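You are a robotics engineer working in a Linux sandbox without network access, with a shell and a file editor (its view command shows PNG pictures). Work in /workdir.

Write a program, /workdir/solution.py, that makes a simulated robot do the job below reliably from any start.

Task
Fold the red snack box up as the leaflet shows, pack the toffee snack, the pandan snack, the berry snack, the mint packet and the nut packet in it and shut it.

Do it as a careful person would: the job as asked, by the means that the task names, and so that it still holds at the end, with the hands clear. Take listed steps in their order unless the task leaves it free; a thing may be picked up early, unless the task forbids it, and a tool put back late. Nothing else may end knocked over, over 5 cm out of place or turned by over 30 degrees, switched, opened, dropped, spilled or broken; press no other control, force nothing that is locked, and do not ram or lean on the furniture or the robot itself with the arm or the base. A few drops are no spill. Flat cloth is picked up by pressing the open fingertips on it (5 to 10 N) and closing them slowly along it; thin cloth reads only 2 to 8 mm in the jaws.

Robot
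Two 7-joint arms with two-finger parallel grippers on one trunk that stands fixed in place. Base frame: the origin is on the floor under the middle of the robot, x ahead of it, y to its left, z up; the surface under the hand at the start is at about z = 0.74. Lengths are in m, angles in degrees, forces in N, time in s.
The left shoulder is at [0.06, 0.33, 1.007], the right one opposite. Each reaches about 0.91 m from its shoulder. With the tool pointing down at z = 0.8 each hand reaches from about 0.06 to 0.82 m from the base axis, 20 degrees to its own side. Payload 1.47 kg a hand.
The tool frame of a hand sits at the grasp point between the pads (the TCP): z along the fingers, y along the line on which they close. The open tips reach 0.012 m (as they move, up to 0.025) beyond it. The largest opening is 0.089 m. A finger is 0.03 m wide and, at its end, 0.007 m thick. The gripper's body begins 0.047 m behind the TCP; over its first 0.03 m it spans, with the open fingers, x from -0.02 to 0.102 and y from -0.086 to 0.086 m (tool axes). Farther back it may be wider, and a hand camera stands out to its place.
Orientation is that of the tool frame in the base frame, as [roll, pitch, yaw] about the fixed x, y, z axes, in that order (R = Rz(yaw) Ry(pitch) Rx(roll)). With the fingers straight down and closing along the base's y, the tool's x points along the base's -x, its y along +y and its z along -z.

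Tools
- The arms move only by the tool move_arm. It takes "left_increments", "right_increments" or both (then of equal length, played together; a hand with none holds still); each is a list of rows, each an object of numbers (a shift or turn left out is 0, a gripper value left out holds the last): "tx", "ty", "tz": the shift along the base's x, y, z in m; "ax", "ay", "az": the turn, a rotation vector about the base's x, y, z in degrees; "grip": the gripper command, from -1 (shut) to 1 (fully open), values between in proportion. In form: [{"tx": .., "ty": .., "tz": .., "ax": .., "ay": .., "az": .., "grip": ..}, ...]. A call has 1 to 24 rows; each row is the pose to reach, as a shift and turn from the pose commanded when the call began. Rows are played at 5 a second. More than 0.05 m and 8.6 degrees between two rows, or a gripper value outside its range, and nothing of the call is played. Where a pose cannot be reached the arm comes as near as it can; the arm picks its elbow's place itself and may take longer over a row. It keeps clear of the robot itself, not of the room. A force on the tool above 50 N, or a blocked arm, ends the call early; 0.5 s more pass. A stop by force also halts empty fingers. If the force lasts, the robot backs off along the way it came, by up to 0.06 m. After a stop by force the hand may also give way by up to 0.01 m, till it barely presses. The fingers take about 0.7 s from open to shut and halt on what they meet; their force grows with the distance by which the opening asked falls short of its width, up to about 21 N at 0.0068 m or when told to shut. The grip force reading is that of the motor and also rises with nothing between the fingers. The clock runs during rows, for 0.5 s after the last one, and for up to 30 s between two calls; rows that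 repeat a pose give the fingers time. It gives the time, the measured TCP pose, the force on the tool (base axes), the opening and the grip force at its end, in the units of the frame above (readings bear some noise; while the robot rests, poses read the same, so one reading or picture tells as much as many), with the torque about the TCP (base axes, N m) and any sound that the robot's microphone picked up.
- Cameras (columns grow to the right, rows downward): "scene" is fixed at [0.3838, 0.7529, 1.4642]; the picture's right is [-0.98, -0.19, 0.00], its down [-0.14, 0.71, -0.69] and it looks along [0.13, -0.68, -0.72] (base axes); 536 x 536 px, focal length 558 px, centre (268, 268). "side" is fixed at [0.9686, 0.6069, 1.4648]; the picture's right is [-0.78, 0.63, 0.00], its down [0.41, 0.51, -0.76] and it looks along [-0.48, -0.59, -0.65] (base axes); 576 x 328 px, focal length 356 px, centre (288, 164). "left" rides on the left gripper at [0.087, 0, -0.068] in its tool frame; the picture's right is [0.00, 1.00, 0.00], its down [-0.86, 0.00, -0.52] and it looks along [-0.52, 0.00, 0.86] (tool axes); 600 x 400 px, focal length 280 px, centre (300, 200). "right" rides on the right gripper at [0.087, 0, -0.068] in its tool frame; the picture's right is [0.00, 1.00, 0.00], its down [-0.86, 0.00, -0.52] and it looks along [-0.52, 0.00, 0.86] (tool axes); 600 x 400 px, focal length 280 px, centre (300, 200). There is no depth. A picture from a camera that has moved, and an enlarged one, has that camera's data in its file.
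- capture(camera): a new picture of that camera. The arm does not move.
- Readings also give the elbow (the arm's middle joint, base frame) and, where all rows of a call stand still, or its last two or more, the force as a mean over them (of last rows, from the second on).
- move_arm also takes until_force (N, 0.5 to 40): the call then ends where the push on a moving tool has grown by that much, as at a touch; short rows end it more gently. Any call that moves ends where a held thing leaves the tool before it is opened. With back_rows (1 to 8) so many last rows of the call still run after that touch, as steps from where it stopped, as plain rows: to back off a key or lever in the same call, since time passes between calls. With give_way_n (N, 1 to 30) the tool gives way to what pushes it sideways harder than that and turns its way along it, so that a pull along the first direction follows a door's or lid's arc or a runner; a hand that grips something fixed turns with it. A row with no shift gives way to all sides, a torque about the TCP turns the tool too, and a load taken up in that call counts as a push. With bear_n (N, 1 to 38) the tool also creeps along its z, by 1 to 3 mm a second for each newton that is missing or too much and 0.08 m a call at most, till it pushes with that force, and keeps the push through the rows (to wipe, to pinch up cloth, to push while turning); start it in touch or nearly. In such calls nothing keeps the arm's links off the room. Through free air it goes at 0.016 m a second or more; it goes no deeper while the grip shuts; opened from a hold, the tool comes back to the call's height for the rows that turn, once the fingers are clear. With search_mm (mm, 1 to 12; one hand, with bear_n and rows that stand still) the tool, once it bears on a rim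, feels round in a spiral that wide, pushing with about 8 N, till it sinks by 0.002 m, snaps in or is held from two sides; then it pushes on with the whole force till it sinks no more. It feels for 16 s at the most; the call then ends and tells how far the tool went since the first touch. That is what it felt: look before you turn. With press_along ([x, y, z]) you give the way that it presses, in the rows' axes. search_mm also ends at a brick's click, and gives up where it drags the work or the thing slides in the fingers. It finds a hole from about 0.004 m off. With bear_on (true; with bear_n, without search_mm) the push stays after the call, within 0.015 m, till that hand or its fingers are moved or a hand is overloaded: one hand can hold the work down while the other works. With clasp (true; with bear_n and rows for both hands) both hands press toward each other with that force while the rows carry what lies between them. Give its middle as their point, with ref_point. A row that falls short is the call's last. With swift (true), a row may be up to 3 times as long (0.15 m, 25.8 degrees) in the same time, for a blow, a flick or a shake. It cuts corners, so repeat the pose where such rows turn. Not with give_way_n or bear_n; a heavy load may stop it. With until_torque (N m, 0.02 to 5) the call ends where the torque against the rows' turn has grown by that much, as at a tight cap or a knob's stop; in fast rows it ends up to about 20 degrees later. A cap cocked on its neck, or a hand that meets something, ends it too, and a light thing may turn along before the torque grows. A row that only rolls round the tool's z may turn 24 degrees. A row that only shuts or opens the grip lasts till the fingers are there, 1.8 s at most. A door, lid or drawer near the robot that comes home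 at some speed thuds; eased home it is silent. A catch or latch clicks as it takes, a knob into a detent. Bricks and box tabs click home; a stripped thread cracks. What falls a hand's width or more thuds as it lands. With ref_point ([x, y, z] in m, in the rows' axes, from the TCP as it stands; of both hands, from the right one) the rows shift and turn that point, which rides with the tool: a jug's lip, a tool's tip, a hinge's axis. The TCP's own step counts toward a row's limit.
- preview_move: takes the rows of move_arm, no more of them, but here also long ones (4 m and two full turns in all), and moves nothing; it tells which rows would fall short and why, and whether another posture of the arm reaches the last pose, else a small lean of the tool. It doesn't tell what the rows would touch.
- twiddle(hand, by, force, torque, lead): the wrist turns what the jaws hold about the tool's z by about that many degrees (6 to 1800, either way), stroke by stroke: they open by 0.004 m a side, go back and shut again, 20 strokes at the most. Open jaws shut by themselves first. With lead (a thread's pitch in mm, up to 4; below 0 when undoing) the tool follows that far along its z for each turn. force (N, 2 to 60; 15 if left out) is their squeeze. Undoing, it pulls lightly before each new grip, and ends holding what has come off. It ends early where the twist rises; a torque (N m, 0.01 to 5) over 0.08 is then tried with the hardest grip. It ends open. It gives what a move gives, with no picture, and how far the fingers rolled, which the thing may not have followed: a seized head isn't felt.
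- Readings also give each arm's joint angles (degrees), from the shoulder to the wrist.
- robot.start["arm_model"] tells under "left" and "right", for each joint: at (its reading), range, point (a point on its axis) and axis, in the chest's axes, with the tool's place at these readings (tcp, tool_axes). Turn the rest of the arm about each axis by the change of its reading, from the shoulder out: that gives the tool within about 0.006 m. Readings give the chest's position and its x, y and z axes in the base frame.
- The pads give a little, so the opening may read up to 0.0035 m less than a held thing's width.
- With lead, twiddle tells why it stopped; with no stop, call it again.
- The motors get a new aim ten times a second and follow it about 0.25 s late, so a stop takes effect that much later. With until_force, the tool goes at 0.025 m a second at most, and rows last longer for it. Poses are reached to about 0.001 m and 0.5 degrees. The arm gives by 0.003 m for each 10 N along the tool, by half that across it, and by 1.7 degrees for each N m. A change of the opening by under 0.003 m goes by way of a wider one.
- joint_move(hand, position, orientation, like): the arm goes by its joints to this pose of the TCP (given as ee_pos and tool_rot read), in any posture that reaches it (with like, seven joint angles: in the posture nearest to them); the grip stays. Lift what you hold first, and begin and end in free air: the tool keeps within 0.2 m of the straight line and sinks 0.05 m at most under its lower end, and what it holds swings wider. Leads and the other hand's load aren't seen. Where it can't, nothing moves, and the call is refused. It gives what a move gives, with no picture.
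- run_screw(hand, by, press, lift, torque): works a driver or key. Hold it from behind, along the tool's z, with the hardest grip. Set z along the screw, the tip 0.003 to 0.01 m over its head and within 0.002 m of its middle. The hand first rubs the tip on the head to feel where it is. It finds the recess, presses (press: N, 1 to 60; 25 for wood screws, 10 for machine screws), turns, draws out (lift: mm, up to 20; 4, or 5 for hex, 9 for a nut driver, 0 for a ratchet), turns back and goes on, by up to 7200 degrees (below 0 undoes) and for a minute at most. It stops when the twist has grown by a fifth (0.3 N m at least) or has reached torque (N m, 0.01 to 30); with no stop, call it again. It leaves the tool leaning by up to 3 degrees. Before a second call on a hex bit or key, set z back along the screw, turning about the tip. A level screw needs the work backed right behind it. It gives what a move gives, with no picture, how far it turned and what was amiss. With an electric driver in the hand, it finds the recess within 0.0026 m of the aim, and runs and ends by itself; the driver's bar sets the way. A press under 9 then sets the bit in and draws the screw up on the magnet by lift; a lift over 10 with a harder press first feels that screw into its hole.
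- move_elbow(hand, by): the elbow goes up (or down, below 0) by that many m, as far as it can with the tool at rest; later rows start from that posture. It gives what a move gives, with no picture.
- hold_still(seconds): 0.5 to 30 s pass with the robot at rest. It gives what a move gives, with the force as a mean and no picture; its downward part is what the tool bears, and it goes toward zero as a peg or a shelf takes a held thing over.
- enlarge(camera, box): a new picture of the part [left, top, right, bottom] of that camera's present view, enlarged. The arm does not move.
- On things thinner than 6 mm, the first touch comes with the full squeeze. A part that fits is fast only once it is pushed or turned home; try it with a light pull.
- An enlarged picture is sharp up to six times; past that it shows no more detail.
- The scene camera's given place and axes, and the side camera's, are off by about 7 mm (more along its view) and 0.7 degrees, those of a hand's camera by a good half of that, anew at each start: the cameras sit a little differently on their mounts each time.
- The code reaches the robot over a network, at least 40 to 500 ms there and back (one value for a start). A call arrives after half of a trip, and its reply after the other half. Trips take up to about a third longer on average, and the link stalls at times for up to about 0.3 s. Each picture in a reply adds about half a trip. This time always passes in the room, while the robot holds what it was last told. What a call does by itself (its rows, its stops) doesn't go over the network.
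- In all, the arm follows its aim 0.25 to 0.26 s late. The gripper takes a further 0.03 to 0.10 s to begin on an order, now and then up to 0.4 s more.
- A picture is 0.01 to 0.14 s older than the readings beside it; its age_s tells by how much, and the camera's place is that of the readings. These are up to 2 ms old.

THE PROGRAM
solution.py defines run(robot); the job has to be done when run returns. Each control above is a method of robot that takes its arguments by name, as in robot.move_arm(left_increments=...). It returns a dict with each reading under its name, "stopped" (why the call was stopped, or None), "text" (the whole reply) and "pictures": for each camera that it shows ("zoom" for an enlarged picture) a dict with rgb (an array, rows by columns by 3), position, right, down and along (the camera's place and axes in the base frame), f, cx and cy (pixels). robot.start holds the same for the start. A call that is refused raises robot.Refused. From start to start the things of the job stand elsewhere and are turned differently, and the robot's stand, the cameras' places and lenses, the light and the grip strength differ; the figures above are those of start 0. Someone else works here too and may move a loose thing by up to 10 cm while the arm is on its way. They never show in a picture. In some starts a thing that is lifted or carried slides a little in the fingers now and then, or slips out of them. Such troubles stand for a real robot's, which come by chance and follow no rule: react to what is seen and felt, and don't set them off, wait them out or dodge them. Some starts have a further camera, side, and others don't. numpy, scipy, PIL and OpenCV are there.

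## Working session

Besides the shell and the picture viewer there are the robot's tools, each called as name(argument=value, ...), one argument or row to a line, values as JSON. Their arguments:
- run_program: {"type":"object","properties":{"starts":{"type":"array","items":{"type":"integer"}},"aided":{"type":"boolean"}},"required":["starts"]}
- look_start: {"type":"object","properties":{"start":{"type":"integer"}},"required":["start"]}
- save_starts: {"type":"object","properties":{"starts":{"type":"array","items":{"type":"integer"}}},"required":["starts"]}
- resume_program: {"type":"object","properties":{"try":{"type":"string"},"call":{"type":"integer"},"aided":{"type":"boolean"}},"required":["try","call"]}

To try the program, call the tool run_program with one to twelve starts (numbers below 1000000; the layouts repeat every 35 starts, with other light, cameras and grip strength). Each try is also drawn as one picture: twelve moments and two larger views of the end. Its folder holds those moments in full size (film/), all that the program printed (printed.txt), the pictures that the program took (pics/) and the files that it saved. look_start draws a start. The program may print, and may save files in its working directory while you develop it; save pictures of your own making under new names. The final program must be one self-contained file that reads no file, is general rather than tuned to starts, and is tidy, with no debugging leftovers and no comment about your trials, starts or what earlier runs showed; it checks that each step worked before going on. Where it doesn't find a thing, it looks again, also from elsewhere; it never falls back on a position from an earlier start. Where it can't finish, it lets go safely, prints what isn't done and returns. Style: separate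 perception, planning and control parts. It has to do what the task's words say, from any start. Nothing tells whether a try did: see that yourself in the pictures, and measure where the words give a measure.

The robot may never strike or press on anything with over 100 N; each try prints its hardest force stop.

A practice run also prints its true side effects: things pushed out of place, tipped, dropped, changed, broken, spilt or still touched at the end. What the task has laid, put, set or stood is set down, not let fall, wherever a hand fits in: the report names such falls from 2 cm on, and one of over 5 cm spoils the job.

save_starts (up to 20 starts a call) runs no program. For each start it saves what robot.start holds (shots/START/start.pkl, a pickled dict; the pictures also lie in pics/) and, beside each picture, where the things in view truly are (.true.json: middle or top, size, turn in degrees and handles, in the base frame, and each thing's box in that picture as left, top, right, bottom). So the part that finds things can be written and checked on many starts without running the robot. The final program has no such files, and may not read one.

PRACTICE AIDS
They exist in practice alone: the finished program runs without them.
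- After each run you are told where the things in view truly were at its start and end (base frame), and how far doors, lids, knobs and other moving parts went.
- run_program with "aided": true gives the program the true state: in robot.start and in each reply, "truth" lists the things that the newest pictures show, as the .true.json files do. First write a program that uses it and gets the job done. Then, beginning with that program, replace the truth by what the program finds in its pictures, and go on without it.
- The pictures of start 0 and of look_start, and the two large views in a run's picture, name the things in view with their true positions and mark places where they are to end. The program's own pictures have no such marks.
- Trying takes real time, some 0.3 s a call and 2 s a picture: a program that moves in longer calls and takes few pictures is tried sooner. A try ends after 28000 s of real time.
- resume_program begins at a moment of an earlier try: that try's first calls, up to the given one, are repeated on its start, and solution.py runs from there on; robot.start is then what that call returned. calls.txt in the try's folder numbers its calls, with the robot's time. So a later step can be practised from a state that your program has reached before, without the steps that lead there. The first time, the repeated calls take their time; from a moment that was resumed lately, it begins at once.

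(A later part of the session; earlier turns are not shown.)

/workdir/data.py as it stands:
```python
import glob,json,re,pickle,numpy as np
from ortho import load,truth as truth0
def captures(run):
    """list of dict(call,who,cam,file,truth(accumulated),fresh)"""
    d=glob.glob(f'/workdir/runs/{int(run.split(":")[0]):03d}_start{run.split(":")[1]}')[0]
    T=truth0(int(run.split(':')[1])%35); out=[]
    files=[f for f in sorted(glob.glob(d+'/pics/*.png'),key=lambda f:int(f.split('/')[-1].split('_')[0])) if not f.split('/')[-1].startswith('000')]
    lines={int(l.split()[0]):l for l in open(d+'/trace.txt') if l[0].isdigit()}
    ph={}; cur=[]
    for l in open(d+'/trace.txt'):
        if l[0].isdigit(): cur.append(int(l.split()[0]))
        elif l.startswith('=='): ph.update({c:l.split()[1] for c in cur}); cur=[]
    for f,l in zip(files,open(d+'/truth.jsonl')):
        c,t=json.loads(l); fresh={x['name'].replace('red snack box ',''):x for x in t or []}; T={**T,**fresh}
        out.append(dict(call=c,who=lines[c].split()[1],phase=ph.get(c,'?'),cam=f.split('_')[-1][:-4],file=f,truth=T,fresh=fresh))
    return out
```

```bash
cd /workdir && cat src/d_control.py src/e_job.py
```

```text
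# ----------------------------------------------------------------------------
# Control
# ----------------------------------------------------------------------------

ROWS_PER_CALL = 24
FREE_STEP = 0.045
SINKING_STEP = 0.02
TURN_STEP = 8.0
STIFFNESS = 1600.0  # of an arm, in N/m


class Arms:
    """Plays paths of poses on the two arms and keeps their latest readings."""

    def __init__(self, robot):
        self.robot = robot
        self.reading = robot.start
        self.aim = {}
        self.pressing = {}
        self.carrying = False
        self.clicks = 0
        for hand in HANDS:
            self.sync(hand)

    def pose(self, hand):
        return Pose.from_reading(self.reading[f"{hand}_ee_pos"], self.reading[f"{hand}_tool_rot"])

    def force(self, hand):
        return np.array(self.reading[f"{hand}_wrist_force"])

    def opening(self, hand):
        return self.reading[f"{hand}_grip_width"]

    def sync(self, hand):
        """Take the measured pose as the aim, counting the heading as the wrist has wound it."""
        pose = self.pose(hand)
        wound = azimuth(pose.wrist - SHOULDER[hand]) + SIDE[hand] * self.reading[f"{hand}_joint angles"][6]
        self.aim[hand] = replace(pose, heading=wound + wrap(pose.heading - wound))

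    def play(self, paths, step=FREE_STEP, **options):
        """Play paths of equal length together; a point is a pose or a pair of pose and opening.

        Gives the reason for an early stop, or None.
        """
        rows = self._interpolate(paths, step)
        for _ in range(30):
            if not any(rows.values()):
                return None
            batch = {hand: path[:ROWS_PER_CALL] for hand, path in rows.items()}
            increments = {f"{hand}_increments": [self._row(self.aim[hand], *point) for point in path]
                          for hand, path in batch.items()}
            self._call(self.robot.move_arm, **increments, **options)
            stopped = self.reading["stopped"]
            short = re.search(r"out of reach.*?row (\d+)", self.reading["text"])
            if not stopped and not short:
                self.aim.update({hand: path[-1][0] for hand, path in batch.items()})
                rows = {hand: path[ROWS_PER_CALL:] for hand, path in rows.items()}
                continue
            for hand in HANDS:
                if hand in paths or stopped and hand in self.pressing:
                    self.sync(hand)
            if stopped:
                row = re.search(r"row (\d+)", stopped)
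                if not row or not self._recover(stopped, paths):
                    return stopped
                played = int(row.group(1)) - 1
            else:
                played = int(short.group(1))
                if played >= len(next(iter(rows.values()))):
                    return "the end of the path is out of reach"
            rows = self._interpolate({hand: path[played:] for hand, path in rows.items()}, step)
        return "the path is stopped again and again"

    def _recover(self, stopped, moving):
        """Tell whether a move can go on after a stop, and put a pressing hand back that has given way."""
        # Fingers that come off the card are taken for a lost hold.
        if "held thing left" in stopped:
            return not self.carrying
        for hand, pose in self.pressing.items():
            if hand not in moving and f"({hand} hand)" in stopped and "other arm" not in stopped:
                self.pressing[hand] = pose.shifted(UP * 0.002)
                return not self.play({hand: [self.pressing[hand]]}, 0.004)
        return False

    def move(self, paths, step=FREE_STEP, **options):
        """Play paths that must not be stopped."""
        stopped = self.play(paths, step, **options)
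        if stopped:
            raise Setback(f"a move was stopped: {stopped}")

    def glide(self, paths, step=FREE_STEP, within=0.004):
        """Play paths that end in free air, and make sure that their ends are reached."""
        self.move(paths, step)
        for _ in range(3):
            goals = {hand: self.aim[hand] for hand in paths if self._off_aim(hand, within)}
            if not goals or max(map(self._miss, goals)) > 0.03:
                break
            for hand in goals:
                self.sync(hand)
            self.move({hand: [goal] for hand, goal in goals.items()}, step)
        for hand in paths:
            if self._miss(hand) > within + 0.004:
                raise Setback(f"the {hand} hand does not reach its place")

    def travel(self, goals, height, opening=None, within=0.004):
        """Go up to a height, across and down to the goals."""
        self.glide({hand: [eased(hand, self.aim[hand].raised_to(height)),
                           (eased(hand, goal.raised_to(height)), opening), goal]
                    for hand, goal in goals.items()}, within=within)

    def regroup(self, goals, height, openings):
        """Take both hands to new goals; they turn only while they are well apart."""
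        self.raise_elbows()
        routes = routes_apart(self.aim, goals, height)
        self.glide({hand: [route[0], *((pose, openings.get(hand)) for pose in route[1:-1])]
                    for hand, route in routes.items()}, within=0.01)
        self.raise_elbows()
        self.glide({hand: route[-1:] for hand, route in routes.items()})

    def raise_elbows(self):
        """Bring elbows that have wandered sideways back up, where the arms keep clear of each other."""
        for hand in HANDS:
            sideways = level(azimuth(self.aim[hand].wrist - SHOULDER[hand]) + 90)
            offset = abs((self.reading[f"{hand}_elbow"] - SHOULDER[hand]) @ sideways)
            if offset > 0.06 and self.aim[hand].point()[2] > TABLE + 0.07:
                aim = self.aim[hand]
                self._call(self.robot.move_elbow, hand=hand, by=0.3)
                self.sync(hand)
                self.glide({hand: [aim]})

    def nudge(self, hand, shift, step=FREE_STEP, **options):
        return self.play({hand: [self.aim[hand].shifted(shift)]}, step, **options)

    def stay(self, hand, rows, opening=None, **options):
        return self.play({hand: [(self.aim[hand], opening)] * rows}, **options)

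    def wait(self, seconds):
        self._call(self.robot.hold_still, seconds=seconds)

    def press(self, hand, force):
        """Bear down on what lies just below the fingertips, by way of the arm's give."""
        # A pressing arm gives outwards, so the way leads a little towards the shoulder.
        way = 0.3 * level(azimuth(SHOULDER[hand] - self.aim[hand].position)) - UP
        depth = 0.5 * force / STIFFNESS
        self.move({hand: [self.aim[hand].shifted(way * (depth + 0.003))]}, 0.004)
        borne = self.force(hand)[2]
        if borne < 0.2 * force:
            raise Setback(f"the {hand} hand finds nothing to press on")
        self.move({hand: [self.aim[hand].shifted(way * depth * min(2.0, force / borne - 1))]}, 0.004)
        self.pressing[hand] = self.aim[hand]

    def unpress(self, hand, rise=0.03):
        """Take the push off and lift the hand."""
        self.pressing.pop(hand, None)
        self.move({hand: [self.pose(hand), self.pose(hand).shifted(UP * rise)]}, 0.01)
        self.sync(hand)

    def withdraw(self, height):
        """Lift both hands straight off whatever they touch."""
        self.pressing.clear()
        for hand in HANDS:
            self.sync(hand)
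        for rise, step in ((0.02, 0.005), (height - TABLE, 0.02)):
            goals = {hand: aim.raised_to(min(height, aim.point()[2] + rise)) for hand, aim in self.aim.items()}
            self.play({hand: [eased(hand, goal)] for hand, goal in goals.items()}, step)

    def _call(self, control, **arguments):
        try:
            self.reading = control(**arguments)
        except self.robot.Refused as refusal:
            raise Setback(f"a call was refused: {refusal}") from refusal
        self.clicks += str(self.reading.get("heard")).count("click")

    def _miss(self, hand):
        return np.linalg.norm(self.pose(hand).position - self.aim[hand].position)

    def _off_aim(self, hand, within):
        return self._miss(hand) > within or np.linalg.norm(self._turn(self.pose(hand), self.aim[hand])) > 1.0

    def _interpolate(self, paths, step):
        rows = {hand: [] for hand in paths}
        last = {hand: self.aim[hand] for hand in paths}
        for points in zip(*paths.values()):
            legs, count = {}, 1
            for hand, point in zip(paths, points):
                pose, opening = point if isinstance(point, tuple) else (point, None)
                pose = self._unwound(hand, pose, last[hand])
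                turn = abs(pose.heading - last[hand].heading) + np.linalg.norm(pose.lean - last[hand].lean)
                distance = np.linalg.norm(pose.position - last[hand].position)
                sinking = last[hand].position[2] - pose.position[2]
                count = max(count, math.ceil(max(distance / step, sinking / SINKING_STEP, turn / TURN_STEP) - 1e-6))
                legs[hand] = pose, opening
            for hand, (pose, opening) in legs.items():
                rows[hand] += [(last[hand].towards(pose, (i + 1) / count), opening) for i in range(count)]
                last[hand] = pose
        return rows

    @staticmethod
    def _unwound(hand, pose, before):
        """Count the heading so that the camera never swings past the shoulder, where the wrist's range ends."""
        if abs(wrap(pose.heading - before.heading)) < 1e-6:
            return replace(pose, heading=before.heading)
        outward = azimuth(pose.wrist - SHOULDER[hand])
        return replace(pose, heading=outward + wrap(pose.heading - outward))

    @staticmethod
    def _turn(start, end):
        return Rotation.from_matrix(end.axes @ start.axes.T).as_rotvec(degrees=True)

    def _row(self, start, pose, opening):
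        values = [*(pose.position - start.position), *self._turn(start, pose)]
        row = dict(zip(("tx", "ty", "tz", "ax", "ay", "az"), map(float, values)))
        if opening is not None:
            row["grip"] = float(np.clip(2 * opening / FULL_OPENING - 1, -1, 1))
        return row
# ----------------------------------------------------------------------------
# The job
# ----------------------------------------------------------------------------

ATTEMPTS = 4


class Bench:
    """The robot, what it knows of the things on the table, and its ways of looking at them."""

    def __init__(self, robot):
        self.arms = Arms(robot)
        self.eyes = Eyes(robot)
        self.box = None
        self.edge = None
        self.snacks = {}
        self.packed = []

    def look_from(self, poses):
        self.arms.regroup(poses, TABLE + HIGH, dict.fromkeys(HANDS, FULL_OPENING))
        self.eyes.look(*CAMERAS)

    def survey(self):
        """Find the blank, the table's edge and the snacks, and learn from the blank how the cameras sit."""
        self._study_table()
        self.look_from(facing_poses())
        self._study_table()
        self.edge = self.eyes.find_edge()
        for poses in surveying_poses(self.edge):
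            self.look_from(poses)
            self._study_table()
            self.note_snacks(0.4)
            if self.box and len(self.snacks) == len(SNACKS):
                self.edge = table_edge(self.eyes.table_views[len(HANDS):])
                return
        missing = [snack.name for snack in SNACKS if snack.name not in self.snacks]
        raise Setback(f"the {missing[0] if missing else 'blank'} is nowhere to be seen")

    def _study_table(self):
        self.box = self.box and self.eyes.find_box([self.box], learn=True) or self.eyes.find_blank()
        self.eyes.remember_table()

    def note_snacks(self, least, moved=0.0):
        """Take note of the loose snacks that the latest views show anywhere on the table."""
        sought = [replace(snack, centre=vec(self.edge + 0.2, 0, TABLE)) for snack in SNACKS]
        for name, snack in self.eyes.find_snacks(sought, least, 0.75).items():
            known = self.snacks.get(name)
            plausible = snack.centre[0] > self.edge - 0.02 and name not in self.packed
            if plausible and (not known or np.linalg.norm(snack.centre - known.centre) > moved):
                self.snacks[name] = snack

    def seek_snack(self, name):
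        """Find a snack that is not where it was thought to be: from here, from over the box, then from all round."""
        del self.snacks[name]
        self.eyes.look(*CAMERAS)
        self.note_snacks(0.5, moved=0.03)
        for poses in (inspecting_poses(self.box), *surveying_poses(self.edge)):
            if name not in self.snacks:
                self.look_from(poses)
                self.note_snacks(0.4, moved=0.03)
        if name not in self.snacks:
            raise Hopeless(f"the {name} is nowhere to be seen")
        self.snacks[name] = self.at_rest(self.snacks[name])

    def at_rest(self, snack):
        return resting(snack, self.box, [self.snacks[name] for name in self.packed])

    def inspect(self, guesses=None, moved=()):
        """Measure the box's place and its moved creases from above."""
        for poses in (inspecting_poses(self.box), facing_poses(), *surveying_poses(self.edge)):
            self.look_from(poses)
            box = self.eyes.find_box(guesses or [self.box], moved)
            if box:
                self.box = box
                return
        raise Hopeless("the box cannot be made out")

    def glance(self, *hands):
        """Measure the box's place again, from where the hands are; it must not have moved far."""
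        self.eyes.look(*hands, "scene")
        box = self.eyes.find_box([self.box])
        if not box or np.linalg.norm(box.centre - self.box.centre) > 0.025:
            raise Setback("the box is not where it was")
        self.box = box

    def park(self, *hands):
        self.arms.travel({hand: parking_pose(hand) for hand in hands}, TABLE + HIGH, within=0.01)


class Carrier:
    """Takes snacks and sets them down."""

    def __init__(self, bench):
        self.bench = bench
        self.arms, self.eyes = bench.arms, bench.eyes
        self.held = None  # the hand, the snack where it lay, and the grasp

    def carry(self, name, place):
        """Bring a snack to a place, and make sure that it lies there."""
        bench = self.bench
        self.pick(name)
        hand, snack, _ = self.held
        self.put(place, self.passing_height(snack.centre, place.centre))
        self.eyes.look(hand)
        seen = self.eyes.find_snack(place)
        if not seen:
            bench.snacks[name] = place
            raise Setback(f"the {name} is not where it was set down")
        bench.snacks[name] = seen
        if not lies_at(seen, place, 0.012):
            raise Setback(f"the {name} lies askew")

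    def passing_height(self, start, end):
        """The height at which the fingertips clear the box on a straight way."""
        box = self.bench.box
        corners = np.vstack(MODEL.corners(box))
        lane = hull([point + level(angle) * 0.06 for point in (start, end) for angle in range(0, 360, 45)])
        tops = [outline[:, 2].max() for outline in MODEL.corners(box) if gap(lane, hull_with_width(outline)) < 0]
        return max(TABLE + LOW, max(tops, default=0) + 0.03)
```

```bash
cd /workdir && cat old/src_060/e_job.py
```

```text
# ----------------------------------------------------------------------------
# The job
# ----------------------------------------------------------------------------

class Job:
    def __init__(self, robot, eyes):
        self.arms = Arms(robot)
        self.eyes = eyes
        self.box = None
        self.snacks = {}

    def height(self, above):
        return TABLE + above

    def look(self, *hands):
        self.box = self.eyes.find_box(self.box, hands)

    def inspect(self):
        self.arms.regroup(inspecting_poses(self.box), self.height(0.205), dict.fromkeys(HANDS, FULL_OPENING))
        self.look(*HANDS)

    def survey(self):
        self.look()
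        self.inspect()
        self.arms.regroup({hand: surveying_pose(hand, max(0.5, self.edge + 0.15), 0.36) for hand in HANDS}, self.height(0.26), {})
        self.look(*HANDS)

    # -- snacks --

    def park(self, *hands):
        self.arms.travel({hand: parking_pose(hand) for hand in hands}, self.height(0.2))

    def pick(self, name, height):
        """Take a snack, and tell with which hand."""
        arms = self.arms
        for _ in range(6):
            snack = self.snacks[name]
            hand = nearer_hand(snack)
            grasp = grasping_pose(hand, snack)
            arms.travel({hand: grasp.shifted(UP * 0.06)}, self.height(height), {hand: snack.size[1] + 0.022})
            seen = self.snacks[name] = self.eyes.find_snack(snack, hand)
            if np.linalg.norm(seen.centre - snack.centre) > 0.03:
                continue
            if distance_from_shoulder(hand, seen.centre) > GRASP_REACH:
                self.draw_nearer(hand, seen)
                continue
            grasp = grasping_pose(hand, seen)
            arms.glide({hand: [grasp.shifted(UP * 0.025)]}, within=0.003)
            if not arms.play({hand: [grasp]}, 0.006):
                arms.stay(hand, 1, opening=seen.size[1] - 0.01)
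                if abs(arms.opening(hand) - seen.size[1]) < 0.005:
                    return hand
            arms.move({hand: [(arms.aim[hand], seen.size[1] + 0.022), arms.aim[hand].shifted(UP * 0.06)]})
        raise Setback(f"the {name} cannot be grasped")

    def draw_nearer(self, hand, snack):
        arms = self.arms
        start, end = drawing_stroke(hand, snack)
        arms.glide({hand: [(start.shifted(UP * 0.04), 0.0), start.shifted(UP * 0.006)]})
        arms.move({hand: [start.shifted(-UP * 0.003), end.shifted(-UP * 0.003)]}, 0.008)
        arms.move({hand: [end.shifted(UP * 0.04)]}, 0.02)
        self.snacks[snack.name] = replace(snack, centre=snack.centre + end.position - start.position)

    def put(self, hand, place, height):
        arms = self.arms
        pose = grasping_pose(hand, place)
        arms.travel({hand: pose.shifted(UP * 0.012)}, self.height(height), within=0.003)
        arms.move({hand: [pose.shifted(UP * 0.001)]}, 0.004)
        arms.stay(hand, 1, opening=place.size[1] + 0.01)
        arms.glide({hand: [arms.aim[hand].raised_to(self.height(CLEAR_HEIGHT))]})
        self.snacks[place.name] = self.eyes.find_snack(place, hand)

    def clear(self):
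        """Set the snacks aside that lie where the blank is to be folded."""
        self.look()
        self.goal = working_place(self.box, self.edge, self.snacks.values())
        areas = busy_areas(self.box, self.goal)
        for name in list(self.snacks):
            snack = self.snacks[name]
            if not in_the_way(snack, self.box, self.goal, 0.008):
                continue
            hand = nearer_hand(snack)
            others = [each for each in self.snacks.values() if each is not snack]
            place = next(filter(self.eyes.is_free, spare_places(hand, snack, areas, others, self.edge)), None)
            if place is None:
                raise Setback(f"there is no room for the {name}")
            self.park(other(hand))
            self.put(self.pick(name, CLEAR_HEIGHT), place, 0.035)

    def pack(self):
        self.park(*HANDS)
        self.look()
        busy = None
        for index, snack in enumerate(SNACKS):
            if busy not in (None, nearer_hand(self.snacks[snack.name])):
                self.park(busy)
            height = 0.21 if self.box.coordinates(self.snacks[snack.name].centre)[1] > 0 else CLEAR_HEIGHT
            busy = self.pick(snack.name, height)
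            self.put(busy, packed_place(self.box, index), height)
        self.park(busy)

    # -- the blank --

    def slide_blank(self):
        """Drag the blank to the table's edge, stroke by stroke, since the fingertips slip on the card."""
        arms = self.arms
        self.look()
        goal = self.goal
        for _ in range(8):
            if blank_in_place(self.box, goal, self.edge):
                return
            strokes = dragging_strokes(self.box, goal)
            arms.travel({hand: path[0] for hand, path in strokes.items()},
                        self.height(0.05), dict.fromkeys(HANDS, 0.0))
            arms.play({hand: path[1:] for hand, path in strokes.items()}, 0.007)
            arms.move({hand: [arms.aim[hand].shifted(UP * 0.06)] for hand in HANDS}, 0.02)
            for hand in HANDS:
                arms.sync(hand)
            self.look()
        raise Setback("the blank does not slide into place")

    def hold(self, holder, x, y, lean, opening, force, ready, near=False, height=CLEAR_HEIGHT):
        """Press the card down with one hand, with the other waiting at a pose."""
        worker = other(holder)
        pose = holding_pose(self.box, holder, x, y, lean, opening)
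        if near:
            self.arms.glide({holder: [(pose.shifted(UP * 0.012), opening), pose.shifted(UP * 0.003)]})
            self.arms.glide({worker: [(Pose.at(self.box.place(0, 320, 85), self.box.heading(0, 1)), 0.0), ready]})
        else:
            self.arms.regroup({holder: pose.shifted(UP * 0.003), worker: ready}, self.height(height),
                              {holder: opening, worker: 0.0})
        self.arms.press(holder, force)
        self.look(worker)

    def scoop(self, hand, crease, radius, lean=10):
        """Raise a panel that overhangs the table's edge."""
        path = scooping_path(crease, radius, lean)
        beside = path[0].shifted(crease.out * 0.024)
        self.arms.glide({hand: [beside.shifted(UP * 0.05)]})
        self.arms.glide({hand: [beside]}, 0.012, within=0.002)
        self.arms.move({hand: path}, 0.006)

    def prise(self, hand, crease, radius, force):
        """Raise a panel that lies on the table by the friction of a finger pushed against its edge."""
        arms = self.arms
        crease = self.meet_edge(hand, crease)
        start = crease.finger(crease.length - 0.0035, -0.002, -1)
        arms.move({hand: [start]})
        arms.move({hand: prising_path(crease, start, 35)}, bear_n=force, press_along=(-crease.out).tolist())
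        arms.sync(hand)
        arms.move({hand: rearing_path(crease, radius)}, 0.005)

    def overfold(self, hand, crease, radius, first, last, leans):
        """Bend a panel past the upright, since the card springs back, and let it return."""
        arms = self.arms
        at = lambda angle: crease.on_face(angle, radius, np.interp(angle, [first, last], leans))
        arms.move({hand: [at(angle) for angle in steps(first, last, 6)]})
        arms.wait(4)
        arms.move({hand: [at(angle) for angle in steps(last, 95, 12)] + [crease.finger(0.035, radius, leans[0])]}, 0.015)
        arms.glide({hand: [arms.aim[hand].raised_to(self.height(CLEAR_HEIGHT))]})

    def near_side(self):
        hand, holder = self.box.lid_hand, self.box.front_hand
        crease = lambda: Crease.of(self.box, "near side")
        self.hold(holder, 35, 0, 20, 0.0, 20, crease().finger(0.065, CLEAR_HEIGHT, 5))
        self.scoop(hand, crease(), 0.037)
        self.overfold(hand, crease(), 0.037, 80, 159, (12, 20))
        self.arms.unpress(holder)

    def far_side(self):
        hand, holder = self.box.front_hand, self.box.lid_hand
        crease = lambda: Crease.of(self.box, "far side")
        self.hold(holder, -12, 0, 20, 0.0, 28, crease().finger(0.06, CLEAR_HEIGHT))
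        self.prise(hand, crease(), 0.04, 13)
        self.overfold(hand, crease(), 0.04, 80, 155, (0, 15))
        self.arms.unpress(holder)

    def ears(self, e, last):
        arms = self.arms
        hand, holder = (self.box.lid_hand, self.box.front_hand)[::e]
        self.hold(holder, 0, -50 * e, 12, 0.07, 25,
                  ear_path(self.box, -1, e, [-50])[0].raised_to(self.height(CLEAR_HEIGHT)))
        for s in (-1, 1):
            path = [eased(hand, pose) for pose in ear_path(self.box, s, e, [-65, *steps(-65, last, 10)])]
            arms.travel({hand: path[0]}, self.height(0.08))
            arms.move({hand: path})
            arms.wait(3)
            arms.move({hand: [eased(hand, pose) for pose in ear_path(self.box, s, e, steps(last, 35, 15))]})
            arms.glide({hand: [arms.aim[hand].raised_to(self.height(0.08))]})
        arms.unpress(holder)

    def front_ears(self):
        self.ears(-1, 120)

    def back_ears(self):
        self.ears(1, 127)

    def front_up(self):
        arms = self.arms
        hand, holder = self.box.front_hand, self.box.lid_hand
        crease = lambda: Crease.of(self.box, "front wall", length=0.1115)
        self.hold(holder, 0, 35, 20, 0.0, 24, crease().finger(0.12, CLEAR_HEIGHT))
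        self.hoist(hand, crease(), 80)

    def hoist(self, hand, crease, last):
        """Raise a long panel: by friction till it stands off the table by itself, then with a deeper hold."""
        arms = self.arms
        crease = self.meet_edge(hand, crease)
        path = hoisting_path(crease, arc_angles(crease, 0, 45), 0.002, 0.0045)
        for i in range(0, len(path), 6):
            arms.move({hand: path[i:i + 6]})
        arms.wait(1.5)
        first = math.degrees(0.019 / crease.length)
        path = hoisting_path(crease, arc_angles(crease, first, last), 0.016, 0.0025)
        arms.move({hand: [*hoisting_path(crease, steps(45, 33, 3), 0.002, 0.002),
                          crease.finger(crease.length + 0.01, crease.length * sin(30)),
                          crease.finger(crease.length + 0.01, 0.01)]}, 0.02)
        arms.move({hand: [path[0].shifted(crease.out * 0.008), path[0]]}, 0.004)
        for i in range(0, len(path), 6):
            arms.move({hand: path[i:i + 6]})
        return path

    def front_over(self):
        arms, box = self.arms, self.box
        hand, holder = box.front_hand, box.lid_hand
        for pose in rolling_path(box):
            arms.move({hand: [pose]}, 0.005)
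        if arms.force(hand) @ box.way(0, 1) < 1: raise Setback('missed')
        arms.move({hand: [locking_pose(box, -59, 71, 0)]})
        locked = any(self.press_home(hand, *manner) for manner in ((7, 14, ()), (10, 19, (56, 60, 64, 68)), (10, 23, (56, 60, 64, 68))))
        arms.move({hand: [locking_pose(box, -58, 65, 3), locking_pose(box, -45, 68, 0), locking_pose(box, -45, 128, 0)]}, 0.01)
        arms.unpress(holder)
        if not locked:
            raise Setback("the tabs do not click home")

    def press_home(self, hand, lean, push, rising):
        """Keep the inner wall pushed against the ears and press the wall top down; tell whether the tabs click."""
        arms, box = self.arms, self.box
        clicks, y = arms.clicks, -68
        for z in (*rising, 61, 54, *range(48, 22, -3)):
            arms.move({hand: [locking_pose(box, y, z, lean)]}, 0.003)
            force = arms.force(hand)
            if force[2] > 35 or (force[2] > 29 and arms.clicks > clicks):
                break
            y -= np.clip((push - force @ box.way(0, 1)) / 2, -2, 4)
        return arms.clicks > clicks

    def back_wall(self):
        """Fold the back wall's crease by holding that wall down and tipping the tray up against it."""
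        arms, box = self.arms, self.box
        hand, holder = box.front_hand, box.lid_hand
        crease = lambda: Crease(self.box.place(0, 81.5), self.box.way(0, -1), 0.1645)
        holding = Pose.at(box.place(0, 107, 6.7), box.heading(1, 0), box.way(0, 1) * 35)
        arms.regroup({holder: holding.shifted(UP * 0.003), hand: crease().finger(0.175, CLEAR_HEIGHT, 8)},
                     self.height(CLEAR_HEIGHT), dict.fromkeys(HANDS, 0.0))
        arms.press(holder, 22)
        self.look(hand)
        path = tipping_path(crease(), [0, 1, 2.5, *steps(2.5, 86, 3)], 0.006)
        arms.glide({hand: [path[0].shifted(crease().out * 0.014)]}, within=0.002)
        arms.move({hand: path[:1]}, 0.002)
        arms.move({hand: path})
        arms.wait(5)
        arms.move({hand: [*path[:12:-2], *tipping_path(crease(), [42], -0.03)]})
        arms.glide({hand: [arms.aim[hand].raised_to(self.height(0.2))]})
        arms.unpress(holder, 0.005)
        arms.glide({holder: [arms.aim[holder].shifted(box.way(0, 0.1, 0.1))]})
        self.look(hand)

    def meet_edge(self, hand, crease):
        """Feel along the table for a flat panel's edge, and correct the places of the box and the crease by it."""
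        arms = self.arms
        at = lambda beyond, height: crease.finger(crease.length + beyond, height, -1)
        arms.glide({hand: [at(0.008, 0.02), at(0.008, 0.003)]}, within=0.002)
        arms.sync(hand)
        arms.move({hand: [at(0.008, -0.002)]}, 0.0012)
        for depth in (0.004, 0.0065, 0.009, 0.0115):
            arms.move({hand: [at(-depth, -0.002)]}, 0.0012)
            out, _ = crease.coordinates(arms.pose(hand))
            if arms.force(hand) @ crease.out > 4.5 + 0.6 * max(3.0, arms.force(hand)[2]):
                error = crease.out * (out + 0.001 - crease.length)
                self.box = replace(self.box, centre=self.box.centre + error)
                return replace(crease, origin=crease.origin + error)
        raise Setback("the finger does not find the card's edge")

    def far_wing(self):
        hand, holder = self.box.lid_hand, self.box.front_hand
        crease = lambda: Crease.of(self.box, "far wing")
        self.hold(holder, -15, 220, 20, 0.0, 28, crease().finger(0.052, CLEAR_HEIGHT), height=0.19)
        self.prise(hand, crease(), 0.034, 14)
        self.overfold(hand, crease(), 0.034, 80, 160, (0, 10))
        self.arms.unpress(holder, 0.01)

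    def flap(self):
        hand, holder = self.box.lid_hand, self.box.front_hand
        crease = lambda: Crease.of(self.box, "flap")
        self.hold(holder, 0, 190, 20, 0.0, 28, crease().finger(0.053, CLEAR_HEIGHT), height=0.19)
        self.prise(hand, crease(), 0.034, 16)
        self.overfold(hand, crease(), 0.034, 80, 120, (0, 0))
        self.arms.unpress(holder, 0.01)

    def near_wing(self):
        hand, holder = self.box.front_hand, self.box.lid_hand
        crease = lambda: Crease.of(self.box, "near wing")
        self.hold(holder, 30, 220, 20, 0.0, 20, crease().finger(0.06, CLEAR_HEIGHT, 5), height=0.19)
        self.scoop(hand, crease(), 0.032)
        self.overfold(hand, crease(), 0.032, 80, 168, (12, 20))
        self.arms.unpress(holder, 0.01)

    def stand_up(self):
        arms, box = self.arms, self.box
        hand = box.front_hand
        at = lambda y, z: Pose.at(box.place(0, y, z), box.heading(0, -1))
        self.park(box.lid_hand)
        arms.glide({hand: [(at(75, 205), 0.0), at(75, 100)]}, 0.015)
        arms.move({hand: [at(-50, 95)]}, 0.005)
        arms.wait(1)
        self.look(hand)

    def shut(self):
        arms = self.arms
        self.look()
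        box = self.box
        hand, holder = box.lid_hand, box.front_hand
        path = rearing_lid_path(box, box.folds["back wall"]) + shutting_path(box, 90, 150)
        out = box.way(0, -1)
        holding = Pose.at(box.place(0, -83, 54.5), azimuth(out), out * 20)
        arms.regroup({holder: holding.shifted(UP * 0.003), hand: path[0].shifted(box.way(0, 0.03))}, self.height(0.22),
                     dict.fromkeys(HANDS, 0.0))
        arms.press(holder, 12)
        for i in range(0, len(path), 4):
            arms.move({hand: path[i:i + 4]})
        arms.unpress(holder, 0.01)
        tuck = lambda y, z: Pose.at(box.place(0, y, z), azimuth(out), out * 12, BACK_CORNER)
        arms.glide({holder: [tuck(-110, 75)]})
        arms.move({hand: shutting_path(box, 150, 160)}, 0.005)
        self.look(holder)
        for y, z in ((-85, 68), (-75, 65), (-66, 64)):
            arms.move({holder: [tuck(y, z)]}, 0.004)
        self.look(holder)
        arms.move({hand: shutting_path(box, 160, 166)}, 0.003)
        arms.move({holder: [tuck(-110, 75)]}, 0.006)
        self.look(holder)
        arms.glide({holder: [tuck(-150, 110)]})
        for first in (166, 172, 177, 180, 183):
            arms.move({hand: shutting_path(box, first, first + 4)}, 0.003)
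            if arms.force(hand)[2] > 6: break
        arms.wait(2)
        arms.unpress(hand, 0.016)
        arms.wait(4)

    PHASES = ("survey clear slide_blank near_side far_side front_ears back_ears front_up front_over back_wall "
              "near_wing far_wing flap stand_up pack shut").split()
```

```bash
cd /workdir && cat dev.py build.py ed.py sm.py tr.py; cat solution.py | head -30; ls runs | tail -5
```

```text
import re,sys,pickle,glob,json,traceback,numpy as np,importlib
import prog; importlib.reload(prog)
from prog import *
EDGE={0.32:(0,1,5,6,14,17,21,25,28),0.37:(3,9,10,18,30,32,34),0.418:(2,7,13,15,20,22,23,24,26,27,29,31,33),0.465:(4,8,11,16,19),0.51:(12,)}
AB={'left side':'ls','right side':'rs','left front ear':'lfe','right front ear':'rfe','left back ear':'lbe','right back ear':'rbe','front wall':'F','wall top':'T','inner wall':'I','back wall':'B','lid':'L','left lid wing':'lw','right lid wing':'rw','lid flap':'fl'}
class Spy:
    def __init__(s,robot):
        s.r=robot; s.start=robot.start; s.Refused=robot.Refused; s.calls=0; s.watch=(); s.truth={}; s.job=None; s.shown={}; s.f=open('trace.txt','w'); s.tf=open('truth.jsonl','w'); s.take(robot.start); s.last=robot.start
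    def take(s,r):
        for t in r.get('truth') or []: s.truth[t['name'].replace('red snack box ','')]=t
    def log(s,*a): print(*a,file=s.f,flush=True)
    def __getattr__(s,name):
        def call(**kw):
            r=getattr(s.r,name)(**kw); s.calls+=1; s.take(r)
            who='.'.join([f.name for f in traceback.extract_stack() if f.filename.endswith('prog.py') and f.name not in('play','move','run','<lambda>')][-3:])
            line=f'{s.calls} {who}'
            if 'left_ee_pos' in r:
                s.last=r; line+=f" t{r['t']:.0f}"
                for h in HANDS:
                    f=np.array(r[h+'_wrist_force'])
                    if h+'_increments' in kw or np.linalg.norm(f)>2:
                        p=Pose.from_reading(r[h+'_ee_pos'],r[h+'_tool_rot']); w=r[h+'_grip_width']; q=p.point(vec(0,0,tip_length(w)))
                        b=s.job.box
                        if b is not None: q=b.coordinates(q); f=np.array([f@b.way(*a) for a in np.eye(3)])
                        else: q=q*1000
                        line+=f" {h[0].upper()}({q[0]:.0f},{q[1]:.0f},{q[2]:.1f})"+(f"w{w*1000:.0f}" if w>0.001 else '')+(f"f({f[0]:.1f},{f[1]:.1f},{f[2]:.1f})" if np.linalg.norm(f)>1.5 else '')
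                for h in HANDS:
                    q=r[h+'_joint angles']
                    if h+'_increments' in kw and (abs(q[2])>50 or abs(q[6])>165 or q[3]>172): line+=f' {h[0]}q{[round(x) for x in q]}'.replace(', ',',')
                if r['stopped']: line+=' STOP '+r['stopped'][:80]
                for k in r:
                    if 'sound' in k or 'heard' in k: line+=f' {k}={r[k]}'
                for k in('click','thud','crack'):
                    if k in r['text']: line+=' *'+k
            else:
                line+=f' {name} {kw.get("camera")}'; print(json.dumps([s.calls,r.get('truth')]),file=s.tf,flush=True)
            for t in r.get('truth') or []:
                n=t['name'].replace('red snack box ','')
                if 'now' in t and (abs(t['now']-s.shown.get(n,0))>1.5 or AB[n] in s.watch and 'left_ee_pos' in r): s.shown[n]=t['now']; line+=f" {AB[n]}={t['now']:.0f}"
                if 'snack box' not in t['name'] and 'centre' in t:
                    v=np.array(t['centre'])
                    if np.abs(v-s.shown.get(n,v)).max()>0.003 and ('left_ee_pos' not in r): line+=f" {n.split()[0]}{t['centre']}{t['yaw']:.0f}/{t['tilt']}"; s.shown[n]=v
                    s.shown.setdefault(n,v)
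                if n=='red snack box':
                    v=np.array(t['centre']+[t['yaw']/300,t['tilt']/300])
                    if np.abs(v-s.shown.get(n,0)).max()>0.0015: s.shown[n]=v; line+=f" box{t['centre']}{t['yaw']:.0f}/{t['tilt']}"
            for l in r['text'].split('\n'):
                if 'stops so far' not in l and 'allow a turn' not in l and 'raise_elbows' not in who and not l.startswith('stopped') and not re.match(r'(t|left_[a-z_ ]*|right_[a-z_ ]*|chest[a-z ]*):',l) and l.strip() and 'left_ee_pos' in r: line+=' | '+l[:200]
            s.log(line); return r
        return call
class TruthEyes:
    def __init__(s,spy): s.spy=spy
    def find_box(s,box,hands):
        for h in hands: s.spy.capture(camera=h)
        s.spy.capture(camera='scene')
        T=s.spy.truth; t=T['red snack box']; side=1 if abs(t['yaw'])<90 else -1
        yaw=wrap(t['yaw'],180); c=vec(*t['centre'][:2],0.74)
        if t['tilt']>5:
            b=T['back wall']; yaw=wrap(azimuth(b['axis']),180); side=box.lid_side
            c=vec(*b['pivot'][:2],0.74)-level(yaw+90)*side*0.0815
        return Box(c,yaw,side,{'back wall':T['back wall']['now']} if 'back wall' in T else {})
    def is_free(s,place): return max(abs(p[1]) for p in footprint(place))<(0.56 if s.spy.job.edge>.5 else 0.47) and max(p[0] for p in footprint(place))<s.spy.job.edge+0.30
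    def find_snack(s,snack,hand=None):
        if hand: s.spy.capture(camera=hand)
        t=s.spy.truth[snack.name]
        return replace(snack,centre=vec(*t['centre'][:2],t['foot_top_z'][0]),yaw=t['yaw'])
def run(robot,at=None,to=None,first=None,exp=None):
    spy=Spy(robot); job=Job(spy,TruthEyes(spy)); spy.job=job; ph=list(Job.PHASES)
    import os,ortho
    layout=int(os.getcwd().split('start')[-1].split('_')[0])%35
    job.edge=[e for e in EDGE if layout in EDGE[e]][0]; spy.truth={**ortho.truth(layout),**spy.truth}
    job.snacks={k.name:job.eyes.find_snack(k) for k in SNACKS if k.name in spy.truth}
    if at:
        r,p=at.split(':'); st=pickle.load(open(glob.glob(f'/workdir/runs/{int(r):03d}_start'+os.getcwd().split('start')[-1])[0]+f'/state_{p}.pkl','rb'))
        job.__dict__.update(st['job']); job.arms.aim=st['aim']; job.arms.reading=st['reading']; spy.calls=st['calls']; spy.truth={**st['truth'],**spy.truth}; spy.shown=st['shown']
        ph=ph[ph.index(first):] if first else ph[ph.index(p)+1:]
    if exp:
        import exps; ph=ph if to else []
        try: getattr(exps,exp)(job,spy)
        except Setback as e: spy.log('SETBACK',e); ph=[]
    for p in ph:
        if p=='shut': spy.watch='L B fl'.split()
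        try:
            getattr(job,p)()
            if p not in('survey','clear','front_up'): job.inspect()
        except Setback as e: print('SETBACK in',p,e); spy.log('SETBACK',e); break
        spy.log('==',p,' '.join(f"{AB[n]}={t['now']:.0f}" for n,t in spy.truth.items() if 'now' in t and abs(t['now'])>3))
        rd={k:v for k,v in job.arms.reading.items() if k!='pictures'}
        pickle.dump(dict(job={k:v for k,v in job.__dict__.items() if k not in('arms','eyes')},aim=job.arms.aim,reading=rd,calls=spy.calls,truth=spy.truth,shown=spy.shown),open(f'state_{p}.pkl','wb'))
        if p==to: break
    spy.capture(camera='scene')
import glob,sys
code='\n\n'.join(open(f).read() for f in sorted(glob.glob('/workdir/src/*.py')))
open('/workdir/prog.py','w').write(code)
if sys.argv[1:]==['final']: open('/workdir/solution.py','w').write(code)
else:
    a=dict(x.split('=') for x in sys.argv[1:])
    open('/workdir/solution.py','w').write(f"import sys; sys.path.insert(0,'/workdir')\nimport dev\ndef run(robot): dev.run(robot,**{a!r})\n")
    if 'at' in a:
        import pickle,prog
        r,ph=a['at'].split(':')
        for d in glob.glob(f'/workdir/runs/{int(r):03d}_*/state_{ph}.pkl'): print('resume',d.split('/')[-2],'call',pickle.load(open(d,'rb'))['calls'])
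def sub(f,a,b):
    s=open(f).read(); assert s.count(a)==1,(f,a,s.count(a)); open(f,'w').write(s.replace(a,b))
def cut(f,a,b,new):
    s=open(f).read(); i=s.index(a); j=s.index(b,i) if b else len(s); open(f,'w').write(s[:i]+new+s[j:])
A,B,C,D,E=['/workdir/src/'+x for x in('a_common.py','b_perception.py','c_planning.py','d_control.py','e_job.py')]
import sys,glob,re
n=sys.argv[1] if len(sys.argv)>1 else sorted(glob.glob('/workdir/runs/*_start*'))[-1].split('/')[-1][:3]
for d in sorted(glob.glob(f'/workdir/runs/{int(n):03d}_*')):
    print('#',d.split('/')[-1]); L=open(d+'/trace.txt').read().splitlines(); prev={}; out=[]
    for i,l in enumerate(L):
        if l.startswith('=='):
            w=l.split(); cur=dict(x.split('=') for x in w[2:]); t=[m for m in (re.search(r' t(\d+) ',x) for x in L[:i]) if m]
            out.append(f"{w[1]}@{t[-1].group(1) if t else 0}"+''.join(f' {k}{v}' for k,v in cur.items() if abs(float(v)-float(prev.get(k,0)))>2)); prev=cur
        elif 'SETBACK' in l or ('STOP' in l and 'held thing' not in l) or 'out of reach' in l or 'heard' in l: out.append('\n   !'+re.sub(r' [LR]\([^)]*\)(w\d+)?','',l)[:170]+'\n')
    print(' | '.join(out))
    q=[l.split()[0] for l in L if re.search(r' [lr]q\[',l)]
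    if q: print('  posture flags at calls',q[0],'..',q[-1],len(q))
import sys,glob,re
r,s=sys.argv[1].split(':'); d=glob.glob(f'/workdir/runs/{int(r):03d}_start{s}')[0]
pat=sys.argv[2] if len(sys.argv)>2 else '.'
prev={}
for l in open(d+'/trace.txt'):
    l=l.rstrip(); m=re.match(r'\d+',l)
    if re.fullmatch(r'\d+-\d+',pat):
        a,b=map(int,pat.split('-'))
        if not m or not a<=int(m.group())<=b: continue
    elif not re.search(pat,l.split(' t')[0]): continue
    if re.search(r'capture \w+$',l): continue
    def cut(m):
        p=[float(x) for x in m.group(2).split(',')]; q=prev.get(m.group(1)); prev[m.group(1)]=p
        if q and max(abs(x-y) for x,y in zip(p,q))<1.6 and 'f(' in m.group() and abs(float(m.group().split(',')[-1][:-1]))>12: return ''
        return m.group()
    l=re.sub(r' ([LR])\(([^)]*)\)(w\d+)?(f\([^)]*\))?',cut,l)
    if len(sys.argv)<4: l=re.sub(r' [lr]q\[[^]]*\]','',l)
    l=re.sub(r'^(\d+) (\S*\.)?(\w+\.\w+)',r'\1 \3',l).replace('stopped in ','').replace('the commanded pose','')
    print(l[:170])
import sys; sys.path.insert(0,'/workdir')
import dev
def run(robot): dev.run(robot,**{})
060_start13
060_start17
060_start30
060_start5
060_start7
```

```bash
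cd /workdir; cat t.py | head -60; cat vt.py; df -h /workdir | tail -1; nproc
```

```text
from vt import *
class R:
    def __init__(s,P): s.start={'pictures':P}
for s in range(35):
    d=pickle.load(open(f'shots/{s}/start.pkl','rb')); T=truth0(s); t0=time.time(); e=Eyes(R(d['pictures'])); b=e.find_blank(); tb=truebox(T)
    f=e.find_snacks([replace(k,centre=vec(.6,0,TABLE)) for k in SNACKS],0.4,0.75)
    print(s,b and err(b,tb),e.find_edge().round(3),[round(np.linalg.norm(f[k.name].centre[:2]-T[k.name]['centre'][:2])*1000) if k.name in f else None for k in SNACKS if k.name in T],f'{time.time()-t0:.1f}',end=' | ' if s%2==0 else '\n')
run='60:17'; b,M,mk=calibrated(run); print()
for c in data.captures(run):
    if c['call'] in(36,382,391): t=c['truth']['nut packet']; print(fit_snack(replace(SNACKS[4],centre=vec(*t['centre'][:2],t['foot_top_z'][0])),mk([c])[0]),t['centre'])
"""offline vision helpers"""
import data,pickle,time,numpy as np,cv2,importlib,sys
import prog; from prog import *
from ortho import load,truth as truth0
from PIL import Image
def truebox(T,side=None):
    t=T['red snack box']; side=1 if abs(t['yaw'])<90 else -1
    yaw=wrap(t['yaw'],180); c=vec(*t['centre'][:2],0.74); tipped=t['tilt']>5
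    if tipped:
        b=T['back wall']; yaw=wrap(azimuth(b['axis']),180); c=vec(*b['pivot'][:2],0.74)-level(yaw+90)*side*0.0815
    else:
        ax=[wrap(azimuth(T[n]['axis']),180) for n in('back wall','front wall') if n in T]
        ax=[a for a in ax if abs(a-yaw)<0.9]
    n,f=('left','right')[::side]; F=dict.fromkeys(PANELS,0.0)
    for k in PANELS:
        tn={'flap':'lid flap'}.get(k,k.replace('wing','lid wing').replace('near',n).replace('far',f))
        if tn in T and 'now' in T[tn]: F[k]=T[tn]['now']
    return Box(c,yaw,side,F,tipped)
def looks(run):
    """groups of consecutive captures"""
    out=[]
    for c in data.captures(run):
        if out and out[-1][-1]['call']==c['call']-1: out[-1].append(c)
        else: out.append([c])
    return out
def startpics(run):
    import glob
    d=glob.glob(f'/workdir/runs/{int(run.split(":")[0]):03d}_start{run.split(":")[1]}')[0]
    return {c:load(f'{d}/pics/000_{c}.png') for c in CAMERAS}
def draw(view,box,rgb,sc=2):
    im=cv2.resize(rgb,None,fx=sc,fy=sc,interpolation=cv2.INTER_CUBIC)
    _,_,px,n=MODEL.visible_rim(MODEL.frames(box),view,range(len(PANELS))); m=card_edges(view,px,n,3)
    for p,q,d in zip(px,n,m):
        cv2.circle(im,tuple(int(v) for v in np.rint((p+.5)*sc-.5)),1,(0,255,0) if abs(d)<1.2 else (255,255,0) if np.isfinite(d) else (0,128,255),-1)
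    return im
def err(b,t): d=t.coordinates(b.centre); return f'({d[0]:5.1f},{d[1]:5.1f},{b.yaw-t.yaw:4.1f})'
def calibrated(run):
    P=startpics(run); wood={c:wood_hue(P[c]) for c in P}; M=Mounts(); T=truebox(truth0(int(run.split(':')[1])%35))
    V=[View(c,P[c],wood[c],np.zeros(6)) for c in P]
    b,M=fit_box(T,(),V,M)
    mk=lambda L:[View(c['cam'],load(c['file']),wood[c['cam']],M.offsets[M.part(c['cam'])]) for c in list({c['cam']:c for c in L}.values())]
    for L in looks(run)[1:3]: b,M=fit_box(b,(),mk(L),M)
    return b,M,mk
PAL=np.uint8([(150,120,80),(200,200,200),(255,0,0),(90,0,90),(255,140,0),(0,200,0),(255,0,255),(0,255,255),(255,255,0),(255,255,255),(0,0,0),(0,0,255)])
def crop(v,rgb,P,half=45,size=220):
    u,w=np.rint(v.project(np.asarray(P))).astype(int); out=[]
    for a in(rgb,PAL[v.labels]):
        a=cv2.copyMakeBorder(a,300,300,300,300,0)[w+300-half:w+300+half,u+300-half:u+300+half]; out.append(cv2.resize(a,(size,size),interpolation=cv2.INTER_NEAREST))
    return np.vstack(out)
/dev/vda        252G  2.4G   79G   3% /
2
```

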